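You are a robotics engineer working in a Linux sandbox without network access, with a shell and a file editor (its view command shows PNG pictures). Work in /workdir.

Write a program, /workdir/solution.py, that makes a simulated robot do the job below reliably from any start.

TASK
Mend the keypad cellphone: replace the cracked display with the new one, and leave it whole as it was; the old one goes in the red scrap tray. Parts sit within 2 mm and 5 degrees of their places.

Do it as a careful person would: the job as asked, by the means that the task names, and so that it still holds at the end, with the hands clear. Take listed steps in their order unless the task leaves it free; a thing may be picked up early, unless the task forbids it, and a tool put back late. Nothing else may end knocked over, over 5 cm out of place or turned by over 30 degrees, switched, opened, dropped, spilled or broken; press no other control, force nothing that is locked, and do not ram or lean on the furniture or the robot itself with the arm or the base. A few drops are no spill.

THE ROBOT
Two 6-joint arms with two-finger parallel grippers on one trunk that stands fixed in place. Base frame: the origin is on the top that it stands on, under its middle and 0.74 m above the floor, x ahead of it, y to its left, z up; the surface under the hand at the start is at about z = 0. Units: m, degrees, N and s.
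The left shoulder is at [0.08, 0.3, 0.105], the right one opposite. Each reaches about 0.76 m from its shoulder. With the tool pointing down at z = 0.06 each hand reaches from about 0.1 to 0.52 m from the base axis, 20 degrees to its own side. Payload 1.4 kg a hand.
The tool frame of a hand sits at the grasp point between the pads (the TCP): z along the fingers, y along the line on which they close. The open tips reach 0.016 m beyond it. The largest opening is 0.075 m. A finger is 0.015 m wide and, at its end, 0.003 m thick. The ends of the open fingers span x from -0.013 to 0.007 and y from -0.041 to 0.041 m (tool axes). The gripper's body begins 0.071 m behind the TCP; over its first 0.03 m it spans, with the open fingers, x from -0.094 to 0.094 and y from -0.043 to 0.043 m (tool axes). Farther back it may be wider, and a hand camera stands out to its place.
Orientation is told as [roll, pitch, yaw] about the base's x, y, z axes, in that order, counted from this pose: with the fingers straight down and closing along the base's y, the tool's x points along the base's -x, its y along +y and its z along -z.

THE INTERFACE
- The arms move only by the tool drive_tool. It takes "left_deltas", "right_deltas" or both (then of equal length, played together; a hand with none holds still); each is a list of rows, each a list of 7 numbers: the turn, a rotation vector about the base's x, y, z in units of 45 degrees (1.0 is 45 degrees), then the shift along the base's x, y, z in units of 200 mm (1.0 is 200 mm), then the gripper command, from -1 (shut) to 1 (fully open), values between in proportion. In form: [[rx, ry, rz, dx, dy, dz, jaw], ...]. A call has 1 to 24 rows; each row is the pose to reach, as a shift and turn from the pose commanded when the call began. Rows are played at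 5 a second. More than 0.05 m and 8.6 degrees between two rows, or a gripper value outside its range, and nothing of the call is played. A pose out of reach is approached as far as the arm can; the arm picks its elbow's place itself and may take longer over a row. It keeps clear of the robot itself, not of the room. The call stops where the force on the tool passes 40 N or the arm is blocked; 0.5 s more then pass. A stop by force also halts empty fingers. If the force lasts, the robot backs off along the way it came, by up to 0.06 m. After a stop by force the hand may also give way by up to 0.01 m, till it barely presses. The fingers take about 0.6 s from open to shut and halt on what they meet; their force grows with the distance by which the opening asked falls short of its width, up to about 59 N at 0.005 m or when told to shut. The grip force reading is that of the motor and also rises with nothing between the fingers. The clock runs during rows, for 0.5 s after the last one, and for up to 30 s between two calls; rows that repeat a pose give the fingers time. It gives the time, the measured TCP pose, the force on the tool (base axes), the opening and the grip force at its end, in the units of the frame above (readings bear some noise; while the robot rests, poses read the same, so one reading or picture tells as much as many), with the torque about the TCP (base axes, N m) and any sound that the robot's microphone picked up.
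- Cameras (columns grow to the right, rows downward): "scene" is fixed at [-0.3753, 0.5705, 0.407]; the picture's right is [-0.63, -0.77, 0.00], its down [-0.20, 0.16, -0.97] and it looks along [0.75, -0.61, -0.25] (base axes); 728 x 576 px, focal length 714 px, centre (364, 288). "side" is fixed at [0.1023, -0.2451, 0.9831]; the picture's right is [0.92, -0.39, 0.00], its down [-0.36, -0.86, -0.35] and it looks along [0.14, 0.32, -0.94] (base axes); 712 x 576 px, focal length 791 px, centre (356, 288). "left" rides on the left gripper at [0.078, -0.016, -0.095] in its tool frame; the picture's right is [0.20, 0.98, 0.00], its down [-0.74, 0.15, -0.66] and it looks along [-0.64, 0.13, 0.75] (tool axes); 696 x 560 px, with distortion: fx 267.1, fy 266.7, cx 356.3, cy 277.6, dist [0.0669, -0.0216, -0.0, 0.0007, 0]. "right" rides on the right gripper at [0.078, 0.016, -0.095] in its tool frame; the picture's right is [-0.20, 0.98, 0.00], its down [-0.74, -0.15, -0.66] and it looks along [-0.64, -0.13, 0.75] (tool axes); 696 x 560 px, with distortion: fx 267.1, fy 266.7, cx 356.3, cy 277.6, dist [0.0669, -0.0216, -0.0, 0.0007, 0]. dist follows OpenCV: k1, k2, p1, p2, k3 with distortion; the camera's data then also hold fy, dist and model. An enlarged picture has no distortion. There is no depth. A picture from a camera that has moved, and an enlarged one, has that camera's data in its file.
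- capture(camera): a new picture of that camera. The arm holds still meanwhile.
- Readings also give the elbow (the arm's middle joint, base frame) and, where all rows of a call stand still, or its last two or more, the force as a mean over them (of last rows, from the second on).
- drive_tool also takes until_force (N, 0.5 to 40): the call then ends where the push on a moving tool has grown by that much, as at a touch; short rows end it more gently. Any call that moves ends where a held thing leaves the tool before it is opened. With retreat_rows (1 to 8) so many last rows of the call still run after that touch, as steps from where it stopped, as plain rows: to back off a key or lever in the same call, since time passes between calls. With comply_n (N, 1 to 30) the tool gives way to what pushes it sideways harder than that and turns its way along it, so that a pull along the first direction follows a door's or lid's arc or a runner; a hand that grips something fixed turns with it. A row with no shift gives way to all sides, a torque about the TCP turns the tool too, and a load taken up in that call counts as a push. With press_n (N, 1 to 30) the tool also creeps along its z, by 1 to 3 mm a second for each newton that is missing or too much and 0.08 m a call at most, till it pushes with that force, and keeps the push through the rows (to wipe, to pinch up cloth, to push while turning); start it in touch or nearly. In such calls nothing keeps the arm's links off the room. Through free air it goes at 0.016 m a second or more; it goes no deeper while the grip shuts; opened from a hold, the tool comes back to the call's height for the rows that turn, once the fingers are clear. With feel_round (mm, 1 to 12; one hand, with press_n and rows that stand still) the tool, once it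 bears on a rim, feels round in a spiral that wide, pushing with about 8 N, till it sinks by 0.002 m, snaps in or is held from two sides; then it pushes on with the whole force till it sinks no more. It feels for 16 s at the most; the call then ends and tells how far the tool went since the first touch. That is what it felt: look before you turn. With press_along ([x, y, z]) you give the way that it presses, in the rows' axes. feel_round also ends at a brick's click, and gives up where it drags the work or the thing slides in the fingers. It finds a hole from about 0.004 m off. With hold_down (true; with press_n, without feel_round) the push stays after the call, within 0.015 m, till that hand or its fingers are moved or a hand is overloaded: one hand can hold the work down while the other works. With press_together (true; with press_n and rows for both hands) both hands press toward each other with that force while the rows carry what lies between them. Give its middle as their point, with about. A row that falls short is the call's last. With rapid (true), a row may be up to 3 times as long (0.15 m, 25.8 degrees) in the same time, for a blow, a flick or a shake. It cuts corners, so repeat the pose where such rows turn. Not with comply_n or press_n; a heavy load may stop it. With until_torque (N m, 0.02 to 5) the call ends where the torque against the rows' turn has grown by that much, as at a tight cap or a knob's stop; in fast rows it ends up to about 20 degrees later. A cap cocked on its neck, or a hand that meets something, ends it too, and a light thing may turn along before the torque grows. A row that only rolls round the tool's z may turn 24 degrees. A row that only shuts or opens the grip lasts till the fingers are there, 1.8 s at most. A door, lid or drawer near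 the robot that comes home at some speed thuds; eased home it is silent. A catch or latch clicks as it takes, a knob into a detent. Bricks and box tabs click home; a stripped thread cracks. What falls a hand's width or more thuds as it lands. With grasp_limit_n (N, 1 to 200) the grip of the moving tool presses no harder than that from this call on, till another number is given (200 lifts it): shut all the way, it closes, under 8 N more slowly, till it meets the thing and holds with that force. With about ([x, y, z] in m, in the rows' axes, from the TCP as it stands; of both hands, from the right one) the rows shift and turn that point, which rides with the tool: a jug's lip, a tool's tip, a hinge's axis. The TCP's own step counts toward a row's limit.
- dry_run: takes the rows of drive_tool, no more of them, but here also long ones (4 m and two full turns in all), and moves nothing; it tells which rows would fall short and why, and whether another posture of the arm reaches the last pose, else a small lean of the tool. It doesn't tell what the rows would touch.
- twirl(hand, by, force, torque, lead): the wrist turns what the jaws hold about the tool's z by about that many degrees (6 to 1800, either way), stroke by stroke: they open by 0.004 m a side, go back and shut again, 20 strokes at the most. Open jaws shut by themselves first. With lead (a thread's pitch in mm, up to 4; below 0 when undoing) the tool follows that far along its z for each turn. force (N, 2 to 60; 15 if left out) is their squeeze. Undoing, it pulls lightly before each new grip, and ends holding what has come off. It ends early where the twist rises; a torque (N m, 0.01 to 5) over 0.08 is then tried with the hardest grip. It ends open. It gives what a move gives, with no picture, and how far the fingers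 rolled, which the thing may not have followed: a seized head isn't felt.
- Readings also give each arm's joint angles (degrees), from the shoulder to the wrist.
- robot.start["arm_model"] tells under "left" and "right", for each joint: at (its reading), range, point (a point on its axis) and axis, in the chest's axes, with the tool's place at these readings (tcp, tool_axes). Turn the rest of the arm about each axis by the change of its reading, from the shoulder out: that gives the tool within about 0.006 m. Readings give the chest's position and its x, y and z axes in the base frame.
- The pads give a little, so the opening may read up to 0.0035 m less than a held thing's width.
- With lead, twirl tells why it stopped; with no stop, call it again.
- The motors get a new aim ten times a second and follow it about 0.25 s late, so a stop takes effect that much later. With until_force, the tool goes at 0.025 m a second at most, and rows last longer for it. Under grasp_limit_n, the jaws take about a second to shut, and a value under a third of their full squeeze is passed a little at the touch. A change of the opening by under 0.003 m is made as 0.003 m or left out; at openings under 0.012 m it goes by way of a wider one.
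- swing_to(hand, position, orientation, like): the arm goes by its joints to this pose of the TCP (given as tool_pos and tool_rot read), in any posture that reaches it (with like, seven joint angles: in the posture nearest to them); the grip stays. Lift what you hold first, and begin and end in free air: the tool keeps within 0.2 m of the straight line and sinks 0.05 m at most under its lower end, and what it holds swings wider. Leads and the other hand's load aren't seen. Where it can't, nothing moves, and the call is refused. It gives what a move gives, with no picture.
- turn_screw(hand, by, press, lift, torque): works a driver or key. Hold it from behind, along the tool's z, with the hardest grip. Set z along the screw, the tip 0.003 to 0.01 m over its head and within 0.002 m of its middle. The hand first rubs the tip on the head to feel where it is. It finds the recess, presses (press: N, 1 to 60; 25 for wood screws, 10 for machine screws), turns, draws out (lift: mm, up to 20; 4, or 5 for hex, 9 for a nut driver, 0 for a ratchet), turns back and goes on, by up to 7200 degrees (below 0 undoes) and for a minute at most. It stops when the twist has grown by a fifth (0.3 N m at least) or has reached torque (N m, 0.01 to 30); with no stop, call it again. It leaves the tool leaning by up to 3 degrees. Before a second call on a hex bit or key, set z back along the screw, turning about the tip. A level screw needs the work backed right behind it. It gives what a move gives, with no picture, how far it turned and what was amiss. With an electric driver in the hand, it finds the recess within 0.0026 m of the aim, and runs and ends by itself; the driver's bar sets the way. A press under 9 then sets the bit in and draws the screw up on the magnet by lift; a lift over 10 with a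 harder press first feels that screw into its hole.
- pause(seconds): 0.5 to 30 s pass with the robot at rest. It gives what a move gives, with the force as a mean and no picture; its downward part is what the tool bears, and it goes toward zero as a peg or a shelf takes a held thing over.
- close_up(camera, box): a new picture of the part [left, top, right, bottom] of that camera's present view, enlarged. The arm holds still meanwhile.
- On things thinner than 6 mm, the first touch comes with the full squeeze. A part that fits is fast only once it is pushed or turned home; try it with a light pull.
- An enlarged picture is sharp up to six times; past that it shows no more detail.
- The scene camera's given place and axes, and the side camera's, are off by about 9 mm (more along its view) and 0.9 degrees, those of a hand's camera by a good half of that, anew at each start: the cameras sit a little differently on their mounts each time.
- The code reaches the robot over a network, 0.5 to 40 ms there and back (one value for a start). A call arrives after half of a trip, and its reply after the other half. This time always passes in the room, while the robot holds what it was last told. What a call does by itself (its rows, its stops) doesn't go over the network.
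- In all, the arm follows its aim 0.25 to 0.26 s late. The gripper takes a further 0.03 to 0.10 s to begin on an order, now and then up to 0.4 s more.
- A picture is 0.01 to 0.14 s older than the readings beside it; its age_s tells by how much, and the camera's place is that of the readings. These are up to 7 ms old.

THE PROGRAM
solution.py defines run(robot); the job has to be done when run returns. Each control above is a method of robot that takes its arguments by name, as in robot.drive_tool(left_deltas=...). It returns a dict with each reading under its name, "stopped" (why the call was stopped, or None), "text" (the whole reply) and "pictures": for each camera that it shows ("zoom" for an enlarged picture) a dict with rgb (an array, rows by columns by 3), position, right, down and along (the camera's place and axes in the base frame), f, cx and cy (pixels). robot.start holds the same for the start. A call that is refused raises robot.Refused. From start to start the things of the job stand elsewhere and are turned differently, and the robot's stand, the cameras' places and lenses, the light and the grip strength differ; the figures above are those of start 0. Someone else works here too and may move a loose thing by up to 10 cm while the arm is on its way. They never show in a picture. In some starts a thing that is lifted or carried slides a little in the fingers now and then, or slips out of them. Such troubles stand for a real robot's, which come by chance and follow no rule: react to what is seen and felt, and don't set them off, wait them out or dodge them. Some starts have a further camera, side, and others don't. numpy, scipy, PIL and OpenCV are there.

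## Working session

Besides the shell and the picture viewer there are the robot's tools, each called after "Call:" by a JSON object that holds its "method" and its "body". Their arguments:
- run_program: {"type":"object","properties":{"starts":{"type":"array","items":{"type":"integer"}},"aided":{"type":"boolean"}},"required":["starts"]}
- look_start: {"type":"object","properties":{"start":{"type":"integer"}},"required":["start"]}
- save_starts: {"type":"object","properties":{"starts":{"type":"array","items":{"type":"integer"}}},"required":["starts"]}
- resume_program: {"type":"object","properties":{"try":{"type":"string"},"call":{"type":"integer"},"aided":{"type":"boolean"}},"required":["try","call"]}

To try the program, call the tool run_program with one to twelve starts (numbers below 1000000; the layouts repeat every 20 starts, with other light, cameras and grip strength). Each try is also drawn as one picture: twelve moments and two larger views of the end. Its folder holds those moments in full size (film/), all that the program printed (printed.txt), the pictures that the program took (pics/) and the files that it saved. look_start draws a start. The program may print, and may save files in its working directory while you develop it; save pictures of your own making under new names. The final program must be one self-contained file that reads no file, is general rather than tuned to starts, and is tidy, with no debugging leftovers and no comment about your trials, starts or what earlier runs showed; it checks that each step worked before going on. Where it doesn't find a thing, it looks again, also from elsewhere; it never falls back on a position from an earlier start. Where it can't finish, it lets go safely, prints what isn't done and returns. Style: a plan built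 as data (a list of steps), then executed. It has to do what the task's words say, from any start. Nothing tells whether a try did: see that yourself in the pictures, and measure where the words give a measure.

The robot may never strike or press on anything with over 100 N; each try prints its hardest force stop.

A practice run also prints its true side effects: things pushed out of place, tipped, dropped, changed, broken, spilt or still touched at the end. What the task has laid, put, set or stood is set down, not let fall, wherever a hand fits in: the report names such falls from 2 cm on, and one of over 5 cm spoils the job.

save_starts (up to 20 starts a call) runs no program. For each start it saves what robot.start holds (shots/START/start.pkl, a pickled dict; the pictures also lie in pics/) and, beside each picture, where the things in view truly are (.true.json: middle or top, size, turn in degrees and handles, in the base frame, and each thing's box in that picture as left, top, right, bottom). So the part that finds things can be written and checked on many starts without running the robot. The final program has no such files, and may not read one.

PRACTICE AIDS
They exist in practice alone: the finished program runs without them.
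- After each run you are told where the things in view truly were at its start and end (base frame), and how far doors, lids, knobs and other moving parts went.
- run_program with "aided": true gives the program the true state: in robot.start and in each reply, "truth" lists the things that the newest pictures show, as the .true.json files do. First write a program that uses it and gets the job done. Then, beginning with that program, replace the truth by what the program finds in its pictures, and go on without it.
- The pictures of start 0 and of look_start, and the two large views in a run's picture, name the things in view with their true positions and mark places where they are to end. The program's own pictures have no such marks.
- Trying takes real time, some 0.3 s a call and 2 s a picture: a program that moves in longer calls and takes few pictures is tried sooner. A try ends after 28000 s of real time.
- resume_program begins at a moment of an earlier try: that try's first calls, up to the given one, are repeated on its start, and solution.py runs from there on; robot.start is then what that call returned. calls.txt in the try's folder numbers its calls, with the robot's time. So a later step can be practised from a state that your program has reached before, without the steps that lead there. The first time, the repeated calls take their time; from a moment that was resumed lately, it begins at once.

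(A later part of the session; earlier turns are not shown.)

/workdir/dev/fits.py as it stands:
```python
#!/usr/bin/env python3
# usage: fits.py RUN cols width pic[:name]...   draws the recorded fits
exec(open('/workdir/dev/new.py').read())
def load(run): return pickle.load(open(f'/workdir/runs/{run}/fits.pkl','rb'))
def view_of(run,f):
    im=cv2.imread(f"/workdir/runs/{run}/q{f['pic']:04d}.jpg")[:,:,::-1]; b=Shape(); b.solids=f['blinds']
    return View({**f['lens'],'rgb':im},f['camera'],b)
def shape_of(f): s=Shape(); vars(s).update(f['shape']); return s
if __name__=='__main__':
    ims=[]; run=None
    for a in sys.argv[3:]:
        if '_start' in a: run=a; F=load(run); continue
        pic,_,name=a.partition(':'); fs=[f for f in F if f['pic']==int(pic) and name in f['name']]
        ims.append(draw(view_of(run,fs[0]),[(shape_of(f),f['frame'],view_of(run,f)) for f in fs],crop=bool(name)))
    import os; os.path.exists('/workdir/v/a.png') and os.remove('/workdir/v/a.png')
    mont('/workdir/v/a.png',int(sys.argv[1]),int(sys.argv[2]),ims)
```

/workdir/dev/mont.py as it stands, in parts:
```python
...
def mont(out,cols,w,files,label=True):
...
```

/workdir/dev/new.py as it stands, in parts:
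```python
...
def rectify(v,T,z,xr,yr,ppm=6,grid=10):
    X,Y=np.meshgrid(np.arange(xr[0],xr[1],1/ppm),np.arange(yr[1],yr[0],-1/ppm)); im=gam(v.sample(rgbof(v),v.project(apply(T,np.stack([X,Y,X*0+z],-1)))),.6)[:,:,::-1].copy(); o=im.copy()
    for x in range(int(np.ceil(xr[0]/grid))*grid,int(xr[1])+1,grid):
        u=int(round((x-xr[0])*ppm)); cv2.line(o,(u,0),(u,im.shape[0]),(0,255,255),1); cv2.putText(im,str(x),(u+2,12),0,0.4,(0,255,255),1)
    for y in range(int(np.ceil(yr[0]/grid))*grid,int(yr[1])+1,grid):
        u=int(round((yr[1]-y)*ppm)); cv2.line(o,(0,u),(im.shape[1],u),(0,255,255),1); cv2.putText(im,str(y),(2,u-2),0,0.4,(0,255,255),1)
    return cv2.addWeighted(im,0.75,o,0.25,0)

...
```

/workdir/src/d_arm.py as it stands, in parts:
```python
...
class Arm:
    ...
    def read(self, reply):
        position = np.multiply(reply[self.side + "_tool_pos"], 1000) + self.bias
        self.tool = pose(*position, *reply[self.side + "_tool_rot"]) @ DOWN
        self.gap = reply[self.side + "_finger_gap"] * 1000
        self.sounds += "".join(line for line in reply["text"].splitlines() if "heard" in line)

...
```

```bash
cd /workdir; awk '$1<=62' runs/017_start6/log.txt | grep -v truth | cut -c1-170 | sed -n 1,200p | grep -vE '^ +[0-9]+    [lr] ' | tail -60
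```

```text
   0 == calibrate  t=0
   2   track q2 shape96 0.98/84 moved [1.22 -0.58 -1.63 0.18 -0.48 0.25] at [327.99 297.52 130.84 -179.42 0.19 -179.84] 0.0s
   4   track q4 shape96 1.00/84 moved [0.07 3.73 -4.80 0.45 0.15 0.34] at [328.48 -294.51 133.73 -179.95 -0.55 179.36] 0.0s
   4 == survey  t=3.6
   4 -- find   t=3.6
   7   search q7 scrap tray 0.50/78 moved [-12.06 162.36 6.39 0.03 13.51 -158.13] at [177.36 -218.45 6.39 0.03 13.51 -93.53] 0.3s
   8   search q8 scrap tray 0.53/73 moved [1.57 0.87 2.88 0.37 -12.11 176.52] at [178.09 -220.70 8.83 1.24 -25.59 82.70] 0.3s
   8   search q8 spare part's rest 0.43/100 moved [-30.38 60.88 0.27 -1.22 2.36 26.32] at [261.18 -278.54 0.27 -1.22 2.36 90.92] 0.3s
   9   search q9 spare part's rest 0.44/96 moved [0.01 -0.07 -0.01 -0.18 0.32 0.01] at [261.24 -278.52 0.25 -1.40 2.68 90.92] 0.2s
  11   search q11 scrap tray 0.94/107 moved [120.80 -133.44 9.15 -5.99 -2.30 -0.23] at [427.33 -44.26 9.15 -5.99 -2.30 89.87] 0.2s
  12   search q12 scrap tray 0.87/108 moved [-3.42 3.41 4.45 -0.87 -0.69 -179.31] at [423.47 -47.84 13.08 5.14 1.54 -89.51] 0.2s
  12   search q12 spare part's rest 0.24/29 moved [166.60 -127.55 4.25 -1.84 14.35 -55.36] at [421.36 1.52 4.25 -1.84 14.35 34.74] 0.2s
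  14   search q14 spare part's rest 0.96/71 moved [195.79 -94.80 -4.26 2.83 0.78 -46.66] at [218.08 139.92 -4.26 2.83 0.78 68.34] 0.2s
  15   search q15 spare part's rest 0.87/71 moved [-5.21 -1.96 3.79 -0.50 -0.72 -179.46] at [218.16 134.33 -0.50 -3.34 -1.46 -111.09] 0.1s
  17   search q17 spare part's rest 1.00/91 moved [6.76 -1.98 5.03 3.55 7.22 -4.50] at [214.20 128.75 4.80 0.33 5.49 -115.99] 0.2s
  17 -- find   t=19.4
  21   search q21 phone 0.59/268 moved [152.78 -72.75 9.34 -1.11 -4.76 -38.84] at [356.03 156.57 9.34 -1.11 -4.76 -93.74] 1.2s
  22   search q22 phone 0.76/307 moved [-1.13 5.09 -4.39 5.43 4.28 2.95] at [361.07 157.00 4.78 4.07 -0.41 -90.88] 0.9s
  22   search q22 ribbed rest 0.97/223 moved [-28.91 60.57 0.18 3.99 -0.70 -36.24] at [360.63 381.88 0.18 3.99 -0.70 -91.14] 0.4s
  23   search q23 ribbed rest 0.99/226 moved [0.27 -0.38 0.15 -0.01 -0.14 0.02] at [360.24 381.63 0.31 3.98 -0.85 -91.13] 0.3s
  23   search q23 spare part's rest 0.92/100 moved [136.17 -213.91 -6.02 3.65 0.72 -62.68] at [230.98 88.99 -6.02 3.65 0.72 -117.58] 0.2s
  24   search q24 spare part's rest 1.00/100 moved [-2.14 -0.74 2.12 0.07 -0.32 0.02] at [231.18 91.27 -3.93 3.72 0.40 -117.58] 0.1s
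  26   search q26 spare part's rest 1.00/100 moved [24.85 0.33 5.57 -0.72 -3.77 0.28] at [219.63 69.22 1.47 3.01 -3.38 -117.54] 0.2s
  27   search q27 new display 1.00/167 moved [-0.31 -0.03 0.78 0.13 -0.06 0.03] at [219.51 70.49 14.19 3.14 -3.44 -117.52] 0.2s
  27 == put_aside back cover  t=34.3
  27 -- take_out back cover t=34.3
  27 -- grasp left back cover phone t=34.3
  29   search q29 phone 0.92/503 moved [10.56 -4.09 -2.63 -1.22 -2.72 0.12] at [357.02 146.48 1.94 2.86 -3.13 -90.95] 1.1s
  32   search q32 phone 0.95/460 moved [0.16 -1.03 0.17 0.04 -0.31 0.03] at [355.98 146.34 2.07 2.89 -3.44 -90.94] 0.8s
  34   track q34 phone 0.91/447 moved [-0.79 -0.37 -0.16 -0.03 -0.02 0.08] at [355.63 147.12 1.83 2.86 -3.46 -90.86] 0.1s
  36   track q36 phone 0.90/432 moved [0.08 -0.49 0.19 -0.02 0.03 -0.13] at [355.13 147.05 2.00 2.85 -3.42 -90.98] 0.1s
  39   search q39 back cover 0.98/131 moved [-0.02 -0.06 -0.02 -0.12 0.16 0.01] at [353.65 149.49 43.99 3.03 -3.46 -90.96] 0.2s
  39 HOLD back cover [0.46 -0.06 0.15 0.08 -0.23 0.08]
  39 -- lay_on left ribbed rest t=50.7
  42   search q42 back cover 0.99/131 moved [-0.23 -0.12 0.52 0.32 0.49 -0.02] at [284.85 384.30 51.30 4.04 -0.37 -90.85] 0.2s
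  42   search q42 ribbed rest 0.97/191 moved [-6.55 -4.08 8.50 0.02 1.04 0.21] at [355.71 388.38 8.41 4.00 0.18 -90.85] 0.4s
  45   search q45 back cover 0.98/131 moved [0.07 0.09 -0.10 -0.01 -0.15 0.09] at [278.68 390.38 40.13 4.43 0.87 -90.88] 0.2s
  45   search q45 ribbed rest 0.96/177 moved [-0.05 -0.12 0.72 0.13 0.26 -0.19] at [355.54 388.43 9.12 4.12 0.45 -91.03] 0.3s
  51   search q51 back cover 1.00/162 moved [-0.94 0.76 0.94 0.56 0.01 0.18] at [279.74 392.36 11.71 4.19 0.78 -90.91] 0.3s
  51 == put_aside battery  t=69.0
  51 -- take_out battery t=69.0
  51 -- grasp left battery phone t=69.0
  54   search q54 phone 0.86/746 moved [3.07 1.13 -0.20 -0.05 0.10 -0.13] at [356.21 143.97 2.04 2.81 -3.31 -91.10] 1.8s
  57   search q57 phone 0.53/667 moved [-1.14 -1.06 -0.60 0.13 1.69 0.07] at [355.21 145.08 1.32 2.93 -1.63 -90.96] 1.2s
  59   track q59 phone 0.50/603 moved [-1.76 -0.23 0.02 -0.14 -1.87 0.21] at [355.01 146.85 1.28 2.79 -3.51 -90.84] 0.1s
  61   track q61 phone 0.38/632 moved [-0.44 0.50 0.41 0.13 0.14 -0.11] at [355.49 147.31 1.69 2.93 -3.36 -90.94] 0.1s
  61 !! Lost('the phone is not where it was')
  61 == recover  t=85.9
  62 -- find_again phone t=87.5
  62 -- find   t=87.5
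```

```bash
cd /workdir; awk '$1<=36' runs/017_start11/log.txt | grep -v truth | cut -c1-170; awk '$1>=48 && $1<=70' runs/017_start12/log.txt | grep -v truth | cut -c1-170
```

```text
   0 == calibrate  t=0
   1    l 6x[-69.30 3.30 0.00 0.50 0.30 -0.50]  T [329.00 298.70 129.70 -0.40 0.50 0.40] F [2.6, -0.3, 0.3] gap 74.9  
   2   track q2 shape96 0.99/84 moved [-2.34 2.28 -0.71 -0.15 -0.11 0.19] at [331.33 301.00 130.38 -179.75 -0.39 -179.78] 0.0s
   3    r 6x[-69.30 -3.20 -0.80 -0.40 0.40 0.40]  T [330.40 -298.30 129.70 0.40 0.30 -0.20] F [4.8, 0.7, 1.1] gap 74.9  
   4   track q4 shape96 0.93/84 moved [-3.11 -0.89 4.55 -0.18 0.32 0.03] at [333.48 -299.17 125.13 179.42 -0.62 179.77] 0.0s
   4 == survey  t=3.6
   4 -- find   t=3.6
   5    l 13x[-3.10 48.09 0.30 0.16 -0.64 -50.40]  T [326.20 346.50 129.50 0.10 -0.40 -49.90] F [-0.9, 0.7, -0.8] gap 74.9  
   6    r 16x[-1.43 21.73 0.30 -0.19 -0.49 65.20]  T [326.90 -278.60 128.70 0.30 -0.50 64.70] F [2.2, -0.3, 1.3] gap 74.9  
   7   search q7 scrap tray 0.98/129 moved [98.73 -59.62 -4.26 -0.74 -1.12 24.64] at [423.00 -214.81 -4.26 -0.74 -1.12 89.34] 0.3s
   8   search q8 scrap tray 0.95/130 moved [-2.55 2.59 4.27 0.09 0.19 -0.10] at [420.32 -217.42 -0.08 -0.65 -0.93 89.24] 0.2s
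   8   search q8 spare part's rest 1.00/69 moved [106.53 91.74 -4.09 -1.64 -0.84 38.45] at [289.49 -143.09 -4.09 -1.64 -0.84 103.15] 0.2s
   9   search q9 spare part's rest 1.00/70 moved [-2.79 0.63 3.21 0.39 0.22 0.07] at [289.43 -146.02 -0.94 -1.25 -0.62 103.21] 0.1s
  10    r 9x[-37.47 132.58 1.30 -0.55 -0.20 29.18]  T [289.50 -146.00 131.20 -0.60 -0.30 94.10] F [-2.5, -3.4, -2.1] gap 74.9  
  11   search q11 spare part's rest 1.00/100 moved [3.46 4.39 -0.06 0.47 -0.86 -0.22] at [284.37 -143.64 -1.06 -0.78 -1.48 103.01] 0.2s
  11 -- find   t=14.0
  12    r 12x[36.40 -200.99 -1.20 -0.10 0.68 -44.10]  T [329.30 -347.30 130.30 -0.20 0.60 50.50] F [2.9, 0.3, 0.5] gap 74.9  
  13    l 5x[2.77 -23.07 0.50 0.26 0.32 -5.10]  T [329.10 324.70 130.20 0.20 -0.50 -54.80] F [2.7, 1.3, 1.3] gap 74.9  
  14   search q14 phone 0.26/520 moved [120.07 -13.22 -22.20 5.89 -2.14 -126.53] at [387.51 218.97 -22.20 5.89 -2.14 178.67] 1.3s
  15   search q15 phone 0.23/590 moved [-0.54 -0.52 -0.10 0.66 -0.64 -179.67] at [388.06 219.46 -22.38 -5.22 1.53 -0.94] 1.2s
  15   search q15 ribbed rest 0.94/248 moved [87.49 -39.99 -0.92 -1.23 -1.39 -35.92] at [346.85 230.15 -0.92 -1.23 -1.39 -90.72] 0.4s
  16   search q16 ribbed rest 0.98/248 moved [-0.22 -0.02 0.52 0.06 -0.09 0.05] at [346.85 230.39 -0.41 -1.18 -1.48 -90.67] 0.3s
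  16   search q16 spare part's rest 0.61/100 moved [88.36 -128.42 -6.82 5.18 1.87 53.43] at [275.10 178.47 -6.82 5.18 1.87 -1.37] 0.2s
  17   search q17 spare part's rest 0.59/100 moved [0.08 2.39 2.45 -0.05 0.05 -0.04] at [275.32 180.62 -4.17 5.12 1.92 -1.41] 0.2s
  18    l 9x[-24.40 -138.91 -0.20 0.41 0.36 -30.20]  T [305.20 185.30 129.20 0.10 -0.20 -85.80] F [0.0, -0.1, -0.5] gap 74.9  
  19   search q19 phone 0.45/520 moved [179.83 29.20 1.68 -2.91 -3.73 -5.60] at [347.50 8.09 1.68 -2.91 -3.73 -91.40] 1.3s
  20   search q20 phone 0.77/538 moved [-1.66 1.42 -2.03 1.14 3.03 1.00] at [348.85 9.57 -0.52 -1.83 -0.66 -90.56] 1.0s
  20   search q20 spare part's rest 0.61/100 moved [-1.63 -33.17 -21.47 5.25 3.58 84.50] at [272.00 184.49 -21.47 5.25 3.58 -1.30] 0.2s
  21   search q21 spare part's rest 0.61/100 moved [-2.29 -6.01 -13.08 -7.76 -2.06 1.15] at [268.75 179.78 -34.88 -2.45 1.42 -0.34] 0.2s
  22    l 9x[-90.33 -106.57 0.80 0.22 0.06 -29.20]  T [214.50 78.10 131.20 0.10 0.00 -115.30] F [-1.3, 1.4, -1.1] gap 74.9  
  23   search q23 spare part's rest 0.29/66 moved [77.38 139.24 -1.38 -12.27 1.64 25.88] at [307.31 -51.36 -1.38 -12.27 1.64 -89.42] 0.3s
  24   search q24 spare part's rest 0.35/63 moved [0.01 -0.57 -0.44 1.55 10.44 7.82] at [306.67 -51.38 -1.69 -10.71 13.50 -83.97] 0.2s
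  25    l 7x[-84.62 -39.00 -1.20 0.06 0.08 -19.70]  T [129.80 39.90 129.40 -0.20 0.20 -135.10] F [0.2, 0.1, 1.5] gap 74.9  
  26   search q26 spare part's rest 0.56/100 moved [56.33 205.71 3.59 -14.49 0.85 44.52] at [235.10 -145.57 3.59 -14.49 0.85 -90.58] 0.3s
  27   search q27 spare part's rest 0.47/100 moved [-4.40 -1.77 3.71 1.10 0.32 179.85] at [234.36 -141.23 7.69 15.60 -0.50 89.36] 0.2s
  28    l 24x[151.37 414.87 0.60 -0.19 -0.27 110.10]  T [280.70 454.80 130.40 0.20 0.70 -24.20] F [3.5, 1.2, 1.0] gap 74.9  
  29    l 2x[0.00 0.00 0.00 0.00 0.00 0.00]  T [280.60 454.90 130.40 0.20 0.70 -24.20] F [2.9, 1.1, 0.5] gap 74.9  
  30   search q30 spare part's rest 0.61/100 moved [83.21 -179.37 -11.56 -2.00 0.50 23.62] at [282.97 257.18 -11.56 -2.00 0.50 -0.58] 0.2s
  31   search q31 spare part's rest 0.60/100 moved [-0.26 0.66 0.50 -0.11 -0.08 -0.00] at [282.72 257.86 -11.09 -2.11 0.42 -0.58] 0.2s
  32    l 8x[-85.60 78.83 -0.40 -0.34 -0.65 24.20]  T [195.00 533.90 130.50 0.30 0.20 0.30] F [0.7, 0.4, 0.6] gap 74.9  
  33   search q33 spare part's rest 0.48/91 moved [59.35 -84.80 -0.54 -1.02 -0.32 -0.83] at [254.79 449.41 -0.54 -1.02 -0.32 -0.53] 0.3s
  34   search q34 spare part's rest 0.46/91 moved [0.05 -0.10 0.03 -0.24 -0.06 -0.05] at [254.84 449.31 -0.51 -1.25 -0.38 -0.58] 0.2s
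  35    l 18x[87.72 -276.04 -0.50 -0.38 0.01 -70.99]  T [284.10 257.30 129.50 -0.20 -0.60 -71.70] F [3.1, 0.4, 1.5] gap 74.9  
  36   search q36 spare part's rest 0.61/100 moved [6.70 -14.24 -8.65 -14.19 -1.03 -0.13] at [276.09 271.84 -20.20 -12.08 -1.44 179.26] 0.3s
  36 !! Trouble('the arms do not agree on where things are')
  36 == recover  t=46.9
  36 == survey  t=46.9
  36 -- find   t=46.9
  48    l 5x[0.73 -0.11 -14.74 0.06 0.23 -0.12]  T [327.00 287.00 54.90 0.50 -0.10 92.70] F [0.3, -0.6, 1.6] gap 46.9  
  49   search q49 back cover 0.91/132 moved [0.04 0.02 -0.06 0.30 -0.15 0.08] at [326.93 287.03 36.78 0.97 0.47 92.51] 0.2s
  49   search q49 ribbed rest 0.98/178 moved [-0.05 0.09 -0.03 0.17 -0.10 -0.10] at [251.51 284.12 -1.30 0.40 -0.18 92.07] 0.3s
  50    l 5x[-0.54 -0.45 -24.60 0.68 -0.55 -0.43]  T [326.70 285.90 30.50 -0.30 -0.70 92.20] F [-0.3, 0.2, 1.0] gap 46.9  
  51    l 20x[0.12 0.31 -25.00 0.00 0.00 0.00] {'until_force': 5} T [326.90 287.60 24.30 -0.30 -0.60 92.40] F [-2.3, -1.2, 0.6] gap 46.9 stopped in row 8 (left hand): the
  52    l 20x[0.12 0.31 -25.00 0.00 0.00 0.00] {'until_force': 5} T [327.40 286.70 24.20 -0.20 -0.60 92.20] F [0.1, 0.6, 1.5] gap 46.9 stopped in row 4 (left hand): the f
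  53    l 3x[0.00 0.00 0.00 0.00 0.00 0.00]  T [327.40 286.50 24.30 -0.30 -0.70 92.20] F [1.6, 0.3, -0.7] gap 59.8  
  54    l 7x[-1.58 -0.15 18.00 0.00 0.00 0.00]  T [326.40 286.30 41.40 -0.60 -0.70 92.20] F [-0.6, -0.1, -1.8] gap 59.8  
  55   search q55 back cover 0.26/163 moved [-1.12 -0.00 0.99 -0.16 -0.17 -0.12] at [327.59 285.78 7.07 0.12 -0.20 91.88] 0.2s
  55 !! Lost('the back cover is not where it was')
  55 == recover  t=79.8
  56    l 5x[0.00 0.00 37.30 0.00 -0.00 -0.00]  T [327.10 286.30 78.00 -0.40 -0.70 92.30] F [-0.2, 0.6, -2.3] gap 59.8  
  56 -- find_again back cover t=81.6
  56 -- find   t=81.6
  57    l 24x[2.09 0.42 43.87 0.18 1.11 -130.88]  T [330.10 289.00 121.80 0.70 -0.40 -36.80] F [0.0, -0.3, -1.2] gap 59.8  
  58    l 10x[0.39 0.08 8.13 -0.10 0.08 -24.24]  T [329.50 288.40 130.40 0.60 -0.30 -62.00] F [0.6, 0.1, -0.1] gap 59.8  
  59   search q59 back cover 0.53/158 moved [12.25 -12.51 8.82 2.49 0.40 -26.24] at [324.27 271.69 7.52 2.08 0.57 -88.25] 0.4s
  59   search q59 back cover 0.69/201 moved [-1.00 -6.52 -2.01 -11.92 0.51 153.69] at [323.36 286.19 10.74 -11.52 0.35 91.69] 0.4s
  59   search q59 back cover 0.42/161 moved [-12.48 -1.07 -17.09 -0.30 2.19 153.40] at [322.77 298.89 9.69 0.11 2.03 91.41] 0.4s
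  60   search q60 back cover 0.44/162 moved [-0.32 -0.55 -4.19 -5.00 0.58 0.20] at [324.75 285.88 6.74 -16.52 0.96 91.77] 0.3s
  61    l 8x[-30.82 -114.33 -0.40 0.13 0.66 -25.83]  T [298.70 174.20 130.10 -0.10 -0.40 -88.00] F [-1.6, 1.3, -1.4] gap 59.8  
  62   search q62 back cover 0.15/200 moved [-12.00 -30.91 3.14 -4.03 12.09 -87.89] at [267.40 185.10 2.07 -4.37 11.80 -175.96] 0.4s
  62   search q62 back cover 0.15/200 moved [-15.12 -1.39 5.15 -4.95 -11.29 -92.59] at [296.89 189.16 17.94 -5.27 -11.60 179.47] 0.4s
  62   search q62 back cover 0.27/162 moved [99.04 173.92 -8.43 3.36 -8.48 -127.34] at [476.07 81.18 16.81 3.28 -8.92 144.67] 0.4s
  63   search q63 back cover 0.36/162 moved [4.41 -1.50 -6.98 -0.03 -15.09 1.06] at [472.26 85.23 10.53 3.34 -24.04 144.86] 0.2s
  64    l 13x[11.23 227.81 -0.10 0.41 0.10 50.18]  T [311.80 401.90 130.40 -0.10 0.40 -38.20] F [1.0, 0.2, 1.9] gap 59.8  
  65   search q65 back cover 0.91/164 moved [82.53 -78.57 7.97 -1.95 0.43 130.32] at [328.13 289.13 6.62 -1.51 0.45 92.13] 0.3s
  65   search q65 back cover 0.91/164 moved [82.63 -78.60 -6.17 -2.07 0.49 130.30] at [328.19 289.04 6.47 -1.63 0.50 92.10] 0.3s
  65   search q65 back cover 0.91/164 moved [82.36 -78.51 -19.82 -1.81 0.35 130.32] at [328.04 289.27 6.83 -1.37 0.37 92.12] 0.3s
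  66   search q66 back cover 0.42/176 moved [12.43 2.40 9.06 -1.35 13.01 -176.87] at [325.07 301.44 15.35 0.30 12.41 -84.39] 0.3s
  67    l 6x[17.07 -78.27 -0.40 -0.22 -0.35 -16.80]  T [325.80 323.90 129.10 -0.50 0.20 -55.20] F [2.4, -0.4, 0.9] gap 59.8  
  68   search q68 back cover 0.28/172 moved [27.67 -20.70 12.13 -0.30 0.32 -32.66] at [324.68 289.34 10.78 -0.72 0.43 -87.87] 0.4s
  68   search q68 back cover 0.28/172 moved [27.68 -20.69 -1.91 -0.33 0.32 -32.66] at [324.70 289.34 10.74 -0.75 0.43 -87.87] 0.4s
  68   search q68 back cover 0.28/172 moved [27.57 -20.70 -15.68 -0.58 0.49 -32.64] at [324.63 289.43 10.98 -1.00 0.60 -87.84] 0.4s
  69   search q69 back cover 0.28/172 moved [0.34 0.34 -1.92 -0.73 -1.14 -0.28] at [325.01 289.03 8.85 -1.46 -0.71 -88.14] 0.3s
  70    l 9x[-21.20 -137.91 0.90 -0.02 -0.54 -29.80]  T [306.20 183.90 129.20 -0.30 -0.50 -85.30] F [-3.1, 1.5, -1.0] gap 59.8  
```

```bash
cd /workdir; export OMP_NUM_THREADS=1 OPENBLAS_NUM_THREADS=1; python3 dev/fits.py 2 800 017_start6 61:phone 017_start12 55:cover 017_start11 23 26
```

```text
(no output)
```

View /workdir/v/a.png

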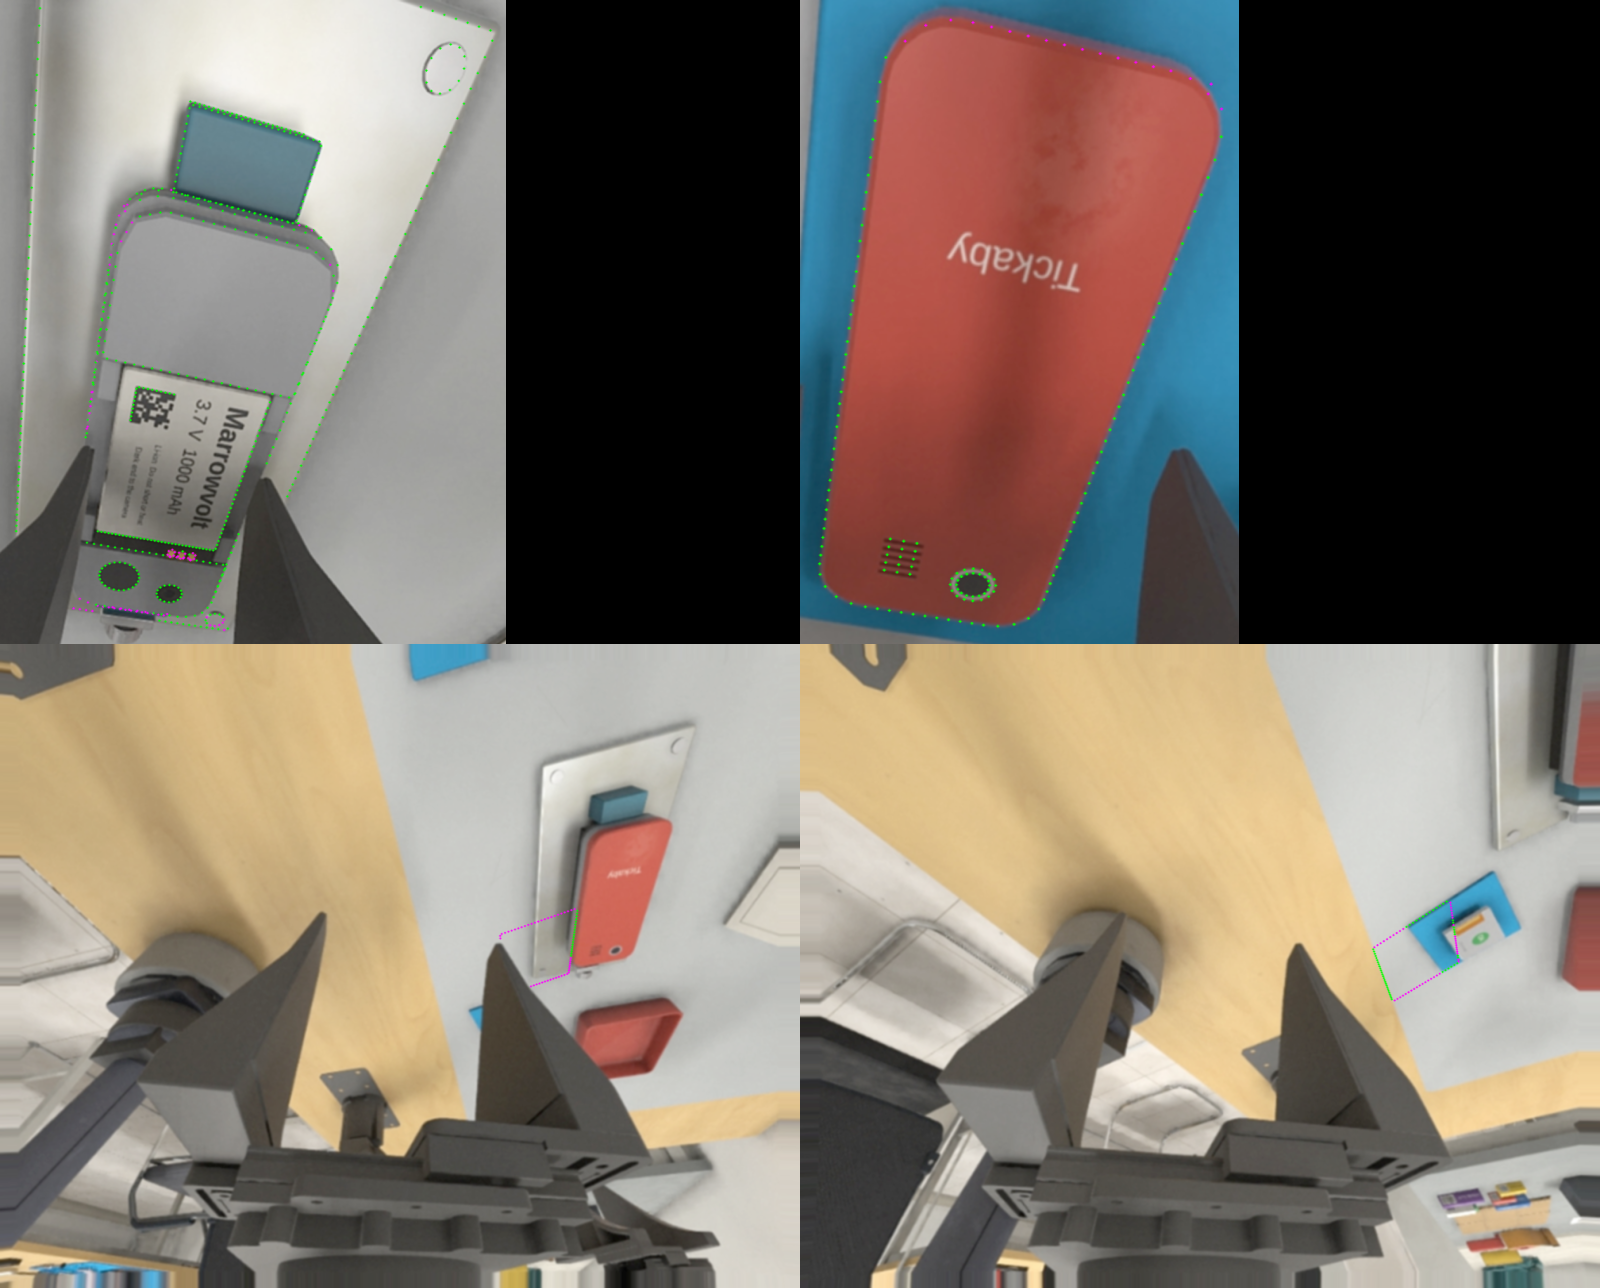

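```bash
cd /workdir; export OMP_NUM_THREADS=1 OPENBLAS_NUM_THREADS=1; python3 - <<'E'
exec(open('/workdir/dev/fits.py').read().split("if __name__")[0])
F=load('017_start11'); ims=[]
for pic in (33,30):
    f=[f for f in F if f['pic']==pic][0]; ims.append(rectify(view_of('017_start11',f),np.eye(4),0,(-100,600),(200,900),ppm=1,grid=100))
mont('/workdir/v/a.png',2,700,ims)
E
grep -E 'MISS|SEATED|HOLD|^ *[0-9]+ ==|!!' runs/017_start0/log.txt | cut -c1-130
```

```text
   0 == calibrate  t=0
   4 == survey  t=3.6
  29 == put_aside back cover  t=36.1
  41 HOLD back cover [0.14 0.05 0.24 0.09 -0.31 0.26]
  53 == put_aside battery  t=70.5
  70 HOLD battery [-0.36 0.20 0.06 -0.08 -0.08 0.03]
  82 == put_aside chassis t=112.9
  95 HOLD chassis [-0.80 0.13 -0.41 -0.14 -0.31 0.57]
 103 == put_aside board  t=145.4
 118 HOLD board [-0.30 -0.03 0.07 0.23 0.01 -0.04]
 130 == discard cracked display t=183.6
 143 HOLD cracked display [-0.76 0.01 0.21 -0.14 -0.11 0.14]
 166 HOLD cracked display [-0.41 0.09 -0.70 -0.07 -0.03 -0.07]
 179 == put_in new display t=263.3
 195 HOLD new display [0.13 -0.38 -0.49 1.49 -0.26 0.06]
 203 MISS new display [-0.51 2.05 4.43 1.50 0.60 -0.45] hold [-0.20 -0.64 0.26 1.44 0.65 0.07]
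 205 MISS new display [-0.80 0.33 4.69 0.24 0.11 0.25] hold [-0.05 -0.54 -0.12 1.20 0.43 -0.01]
 207 MISS new display [-0.32 -0.21 4.06 0.26 0.02 0.32] hold [0.00 -0.54 -0.15 1.05 0.38 -0.11]
 210 MISS new display [0.22 0.29 -0.84 0.14 -0.44 0.31] hold [-0.05 -0.59 -0.01 1.22 0.68 -0.12]
 213 SEATED new display True [0.14 0.28 -0.73 0.14 -0.50 0.27]
 213 == put_in board t=314.8
 228 HOLD board [-0.10 -0.02 -1.69 0.16 -0.19 -0.02]
 236 MISS board [1.06 -1.72 5.83 -0.22 -0.11 0.40] hold [-0.04 -0.00 -1.76 0.08 -0.15 -0.01]
 238 MISS board [0.36 -0.17 5.15 -0.23 0.01 0.36] hold [0.02 0.04 -1.83 0.28 -0.19 -0.02]
 241 MISS board [0.48 -0.04 0.31 0.02 0.00 0.36] hold [-0.04 0.04 -1.79 -0.06 -0.19 -0.05]
 244 SEATED board True [0.49 -0.10 0.13 0.03 0.04 0.28]
 244 == put_in chassis t=359.6
 259 HOLD chassis [0.07 0.07 0.31 0.09 0.31 0.01]
 267 MISS chassis [-1.32 1.08 6.14 0.62 0.95 0.09] hold [0.18 0.03 -0.03 0.36 0.02 0.04]
 269 MISS chassis [-0.53 -0.14 4.33 0.09 0.02 0.41] hold [0.11 0.04 0.13 0.10 0.15 0.08]
 271 MISS chassis [-0.02 0.02 5.58 -0.17 -0.03 -0.06] hold [0.12 0.02 0.13 0.15 0.13 0.08]
 274 MISS chassis [-0.31 0.12 1.33 -0.15 0.07 -0.11] hold [0.13 0.01 0.17 0.15 0.12 0.08]
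 278 SEATED chassis True [-0.03 -0.08 0.02 0.12 0.15 -0.21]
 278 == put_in battery t=410.3
 279 !! Trouble('the left arm was stopped in row 3 (left hand): the held thing left the tool; the commanded pose is now the measur
 279 == recover  t=411.8
 280 == put_in battery t=413.4
 294 HOLD battery [-0.41 0.11 0.31 0.06 0.21 0.06]
 302 MISS battery [-1.86 -1.11 9.66 -0.58 1.06 0.30] hold [-0.60 -0.04 0.62 -0.09 0.68 -0.23]
 304 MISS battery [-0.90 -1.09 5.46 -0.43 0.11 -0.14] hold [-0.58 -0.04 0.57 0.13 0.65 -0.05]
 306 MISS battery [0.20 -0.01 7.68 0.32 0.45 -0.58] hold [-0.53 -0.03 0.48 0.16 0.54 -0.05]
 309 MISS battery [0.08 0.33 0.13 0.37 -0.12 0.02] hold [-0.63 -0.08 0.72 -0.23 0.87 -0.37]
 312 SEATED battery True [0.08 0.24 0.06 0.31 -0.33 -0.28]
 312 == put_in back cover t=460.6
 329 HOLD back cover [0.11 -0.03 -0.89 0.78 -0.34 -0.10]
 337 MISS back cover [-0.92 1.21 8.43 0.78 0.87 0.25] hold [-0.08 -0.22 -0.21 1.24 0.17 0.06]
 339 MISS back cover [-0.06 -0.08 6.58 0.24 0.04 0.24] hold [-0.09 -0.20 -0.09 1.11 0.21 0.06]
 342 MISS back cover [-0.21 0.03 1.09 0.19 -0.16 0.29] hold [-0.10 -0.21 -0.06 0.97 0.25 0.03]
 346 SEATED back cover True [0.08 0.06 -0.27 0.58 -0.06 0.33]
 346 == withdraw  t=512.8
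```

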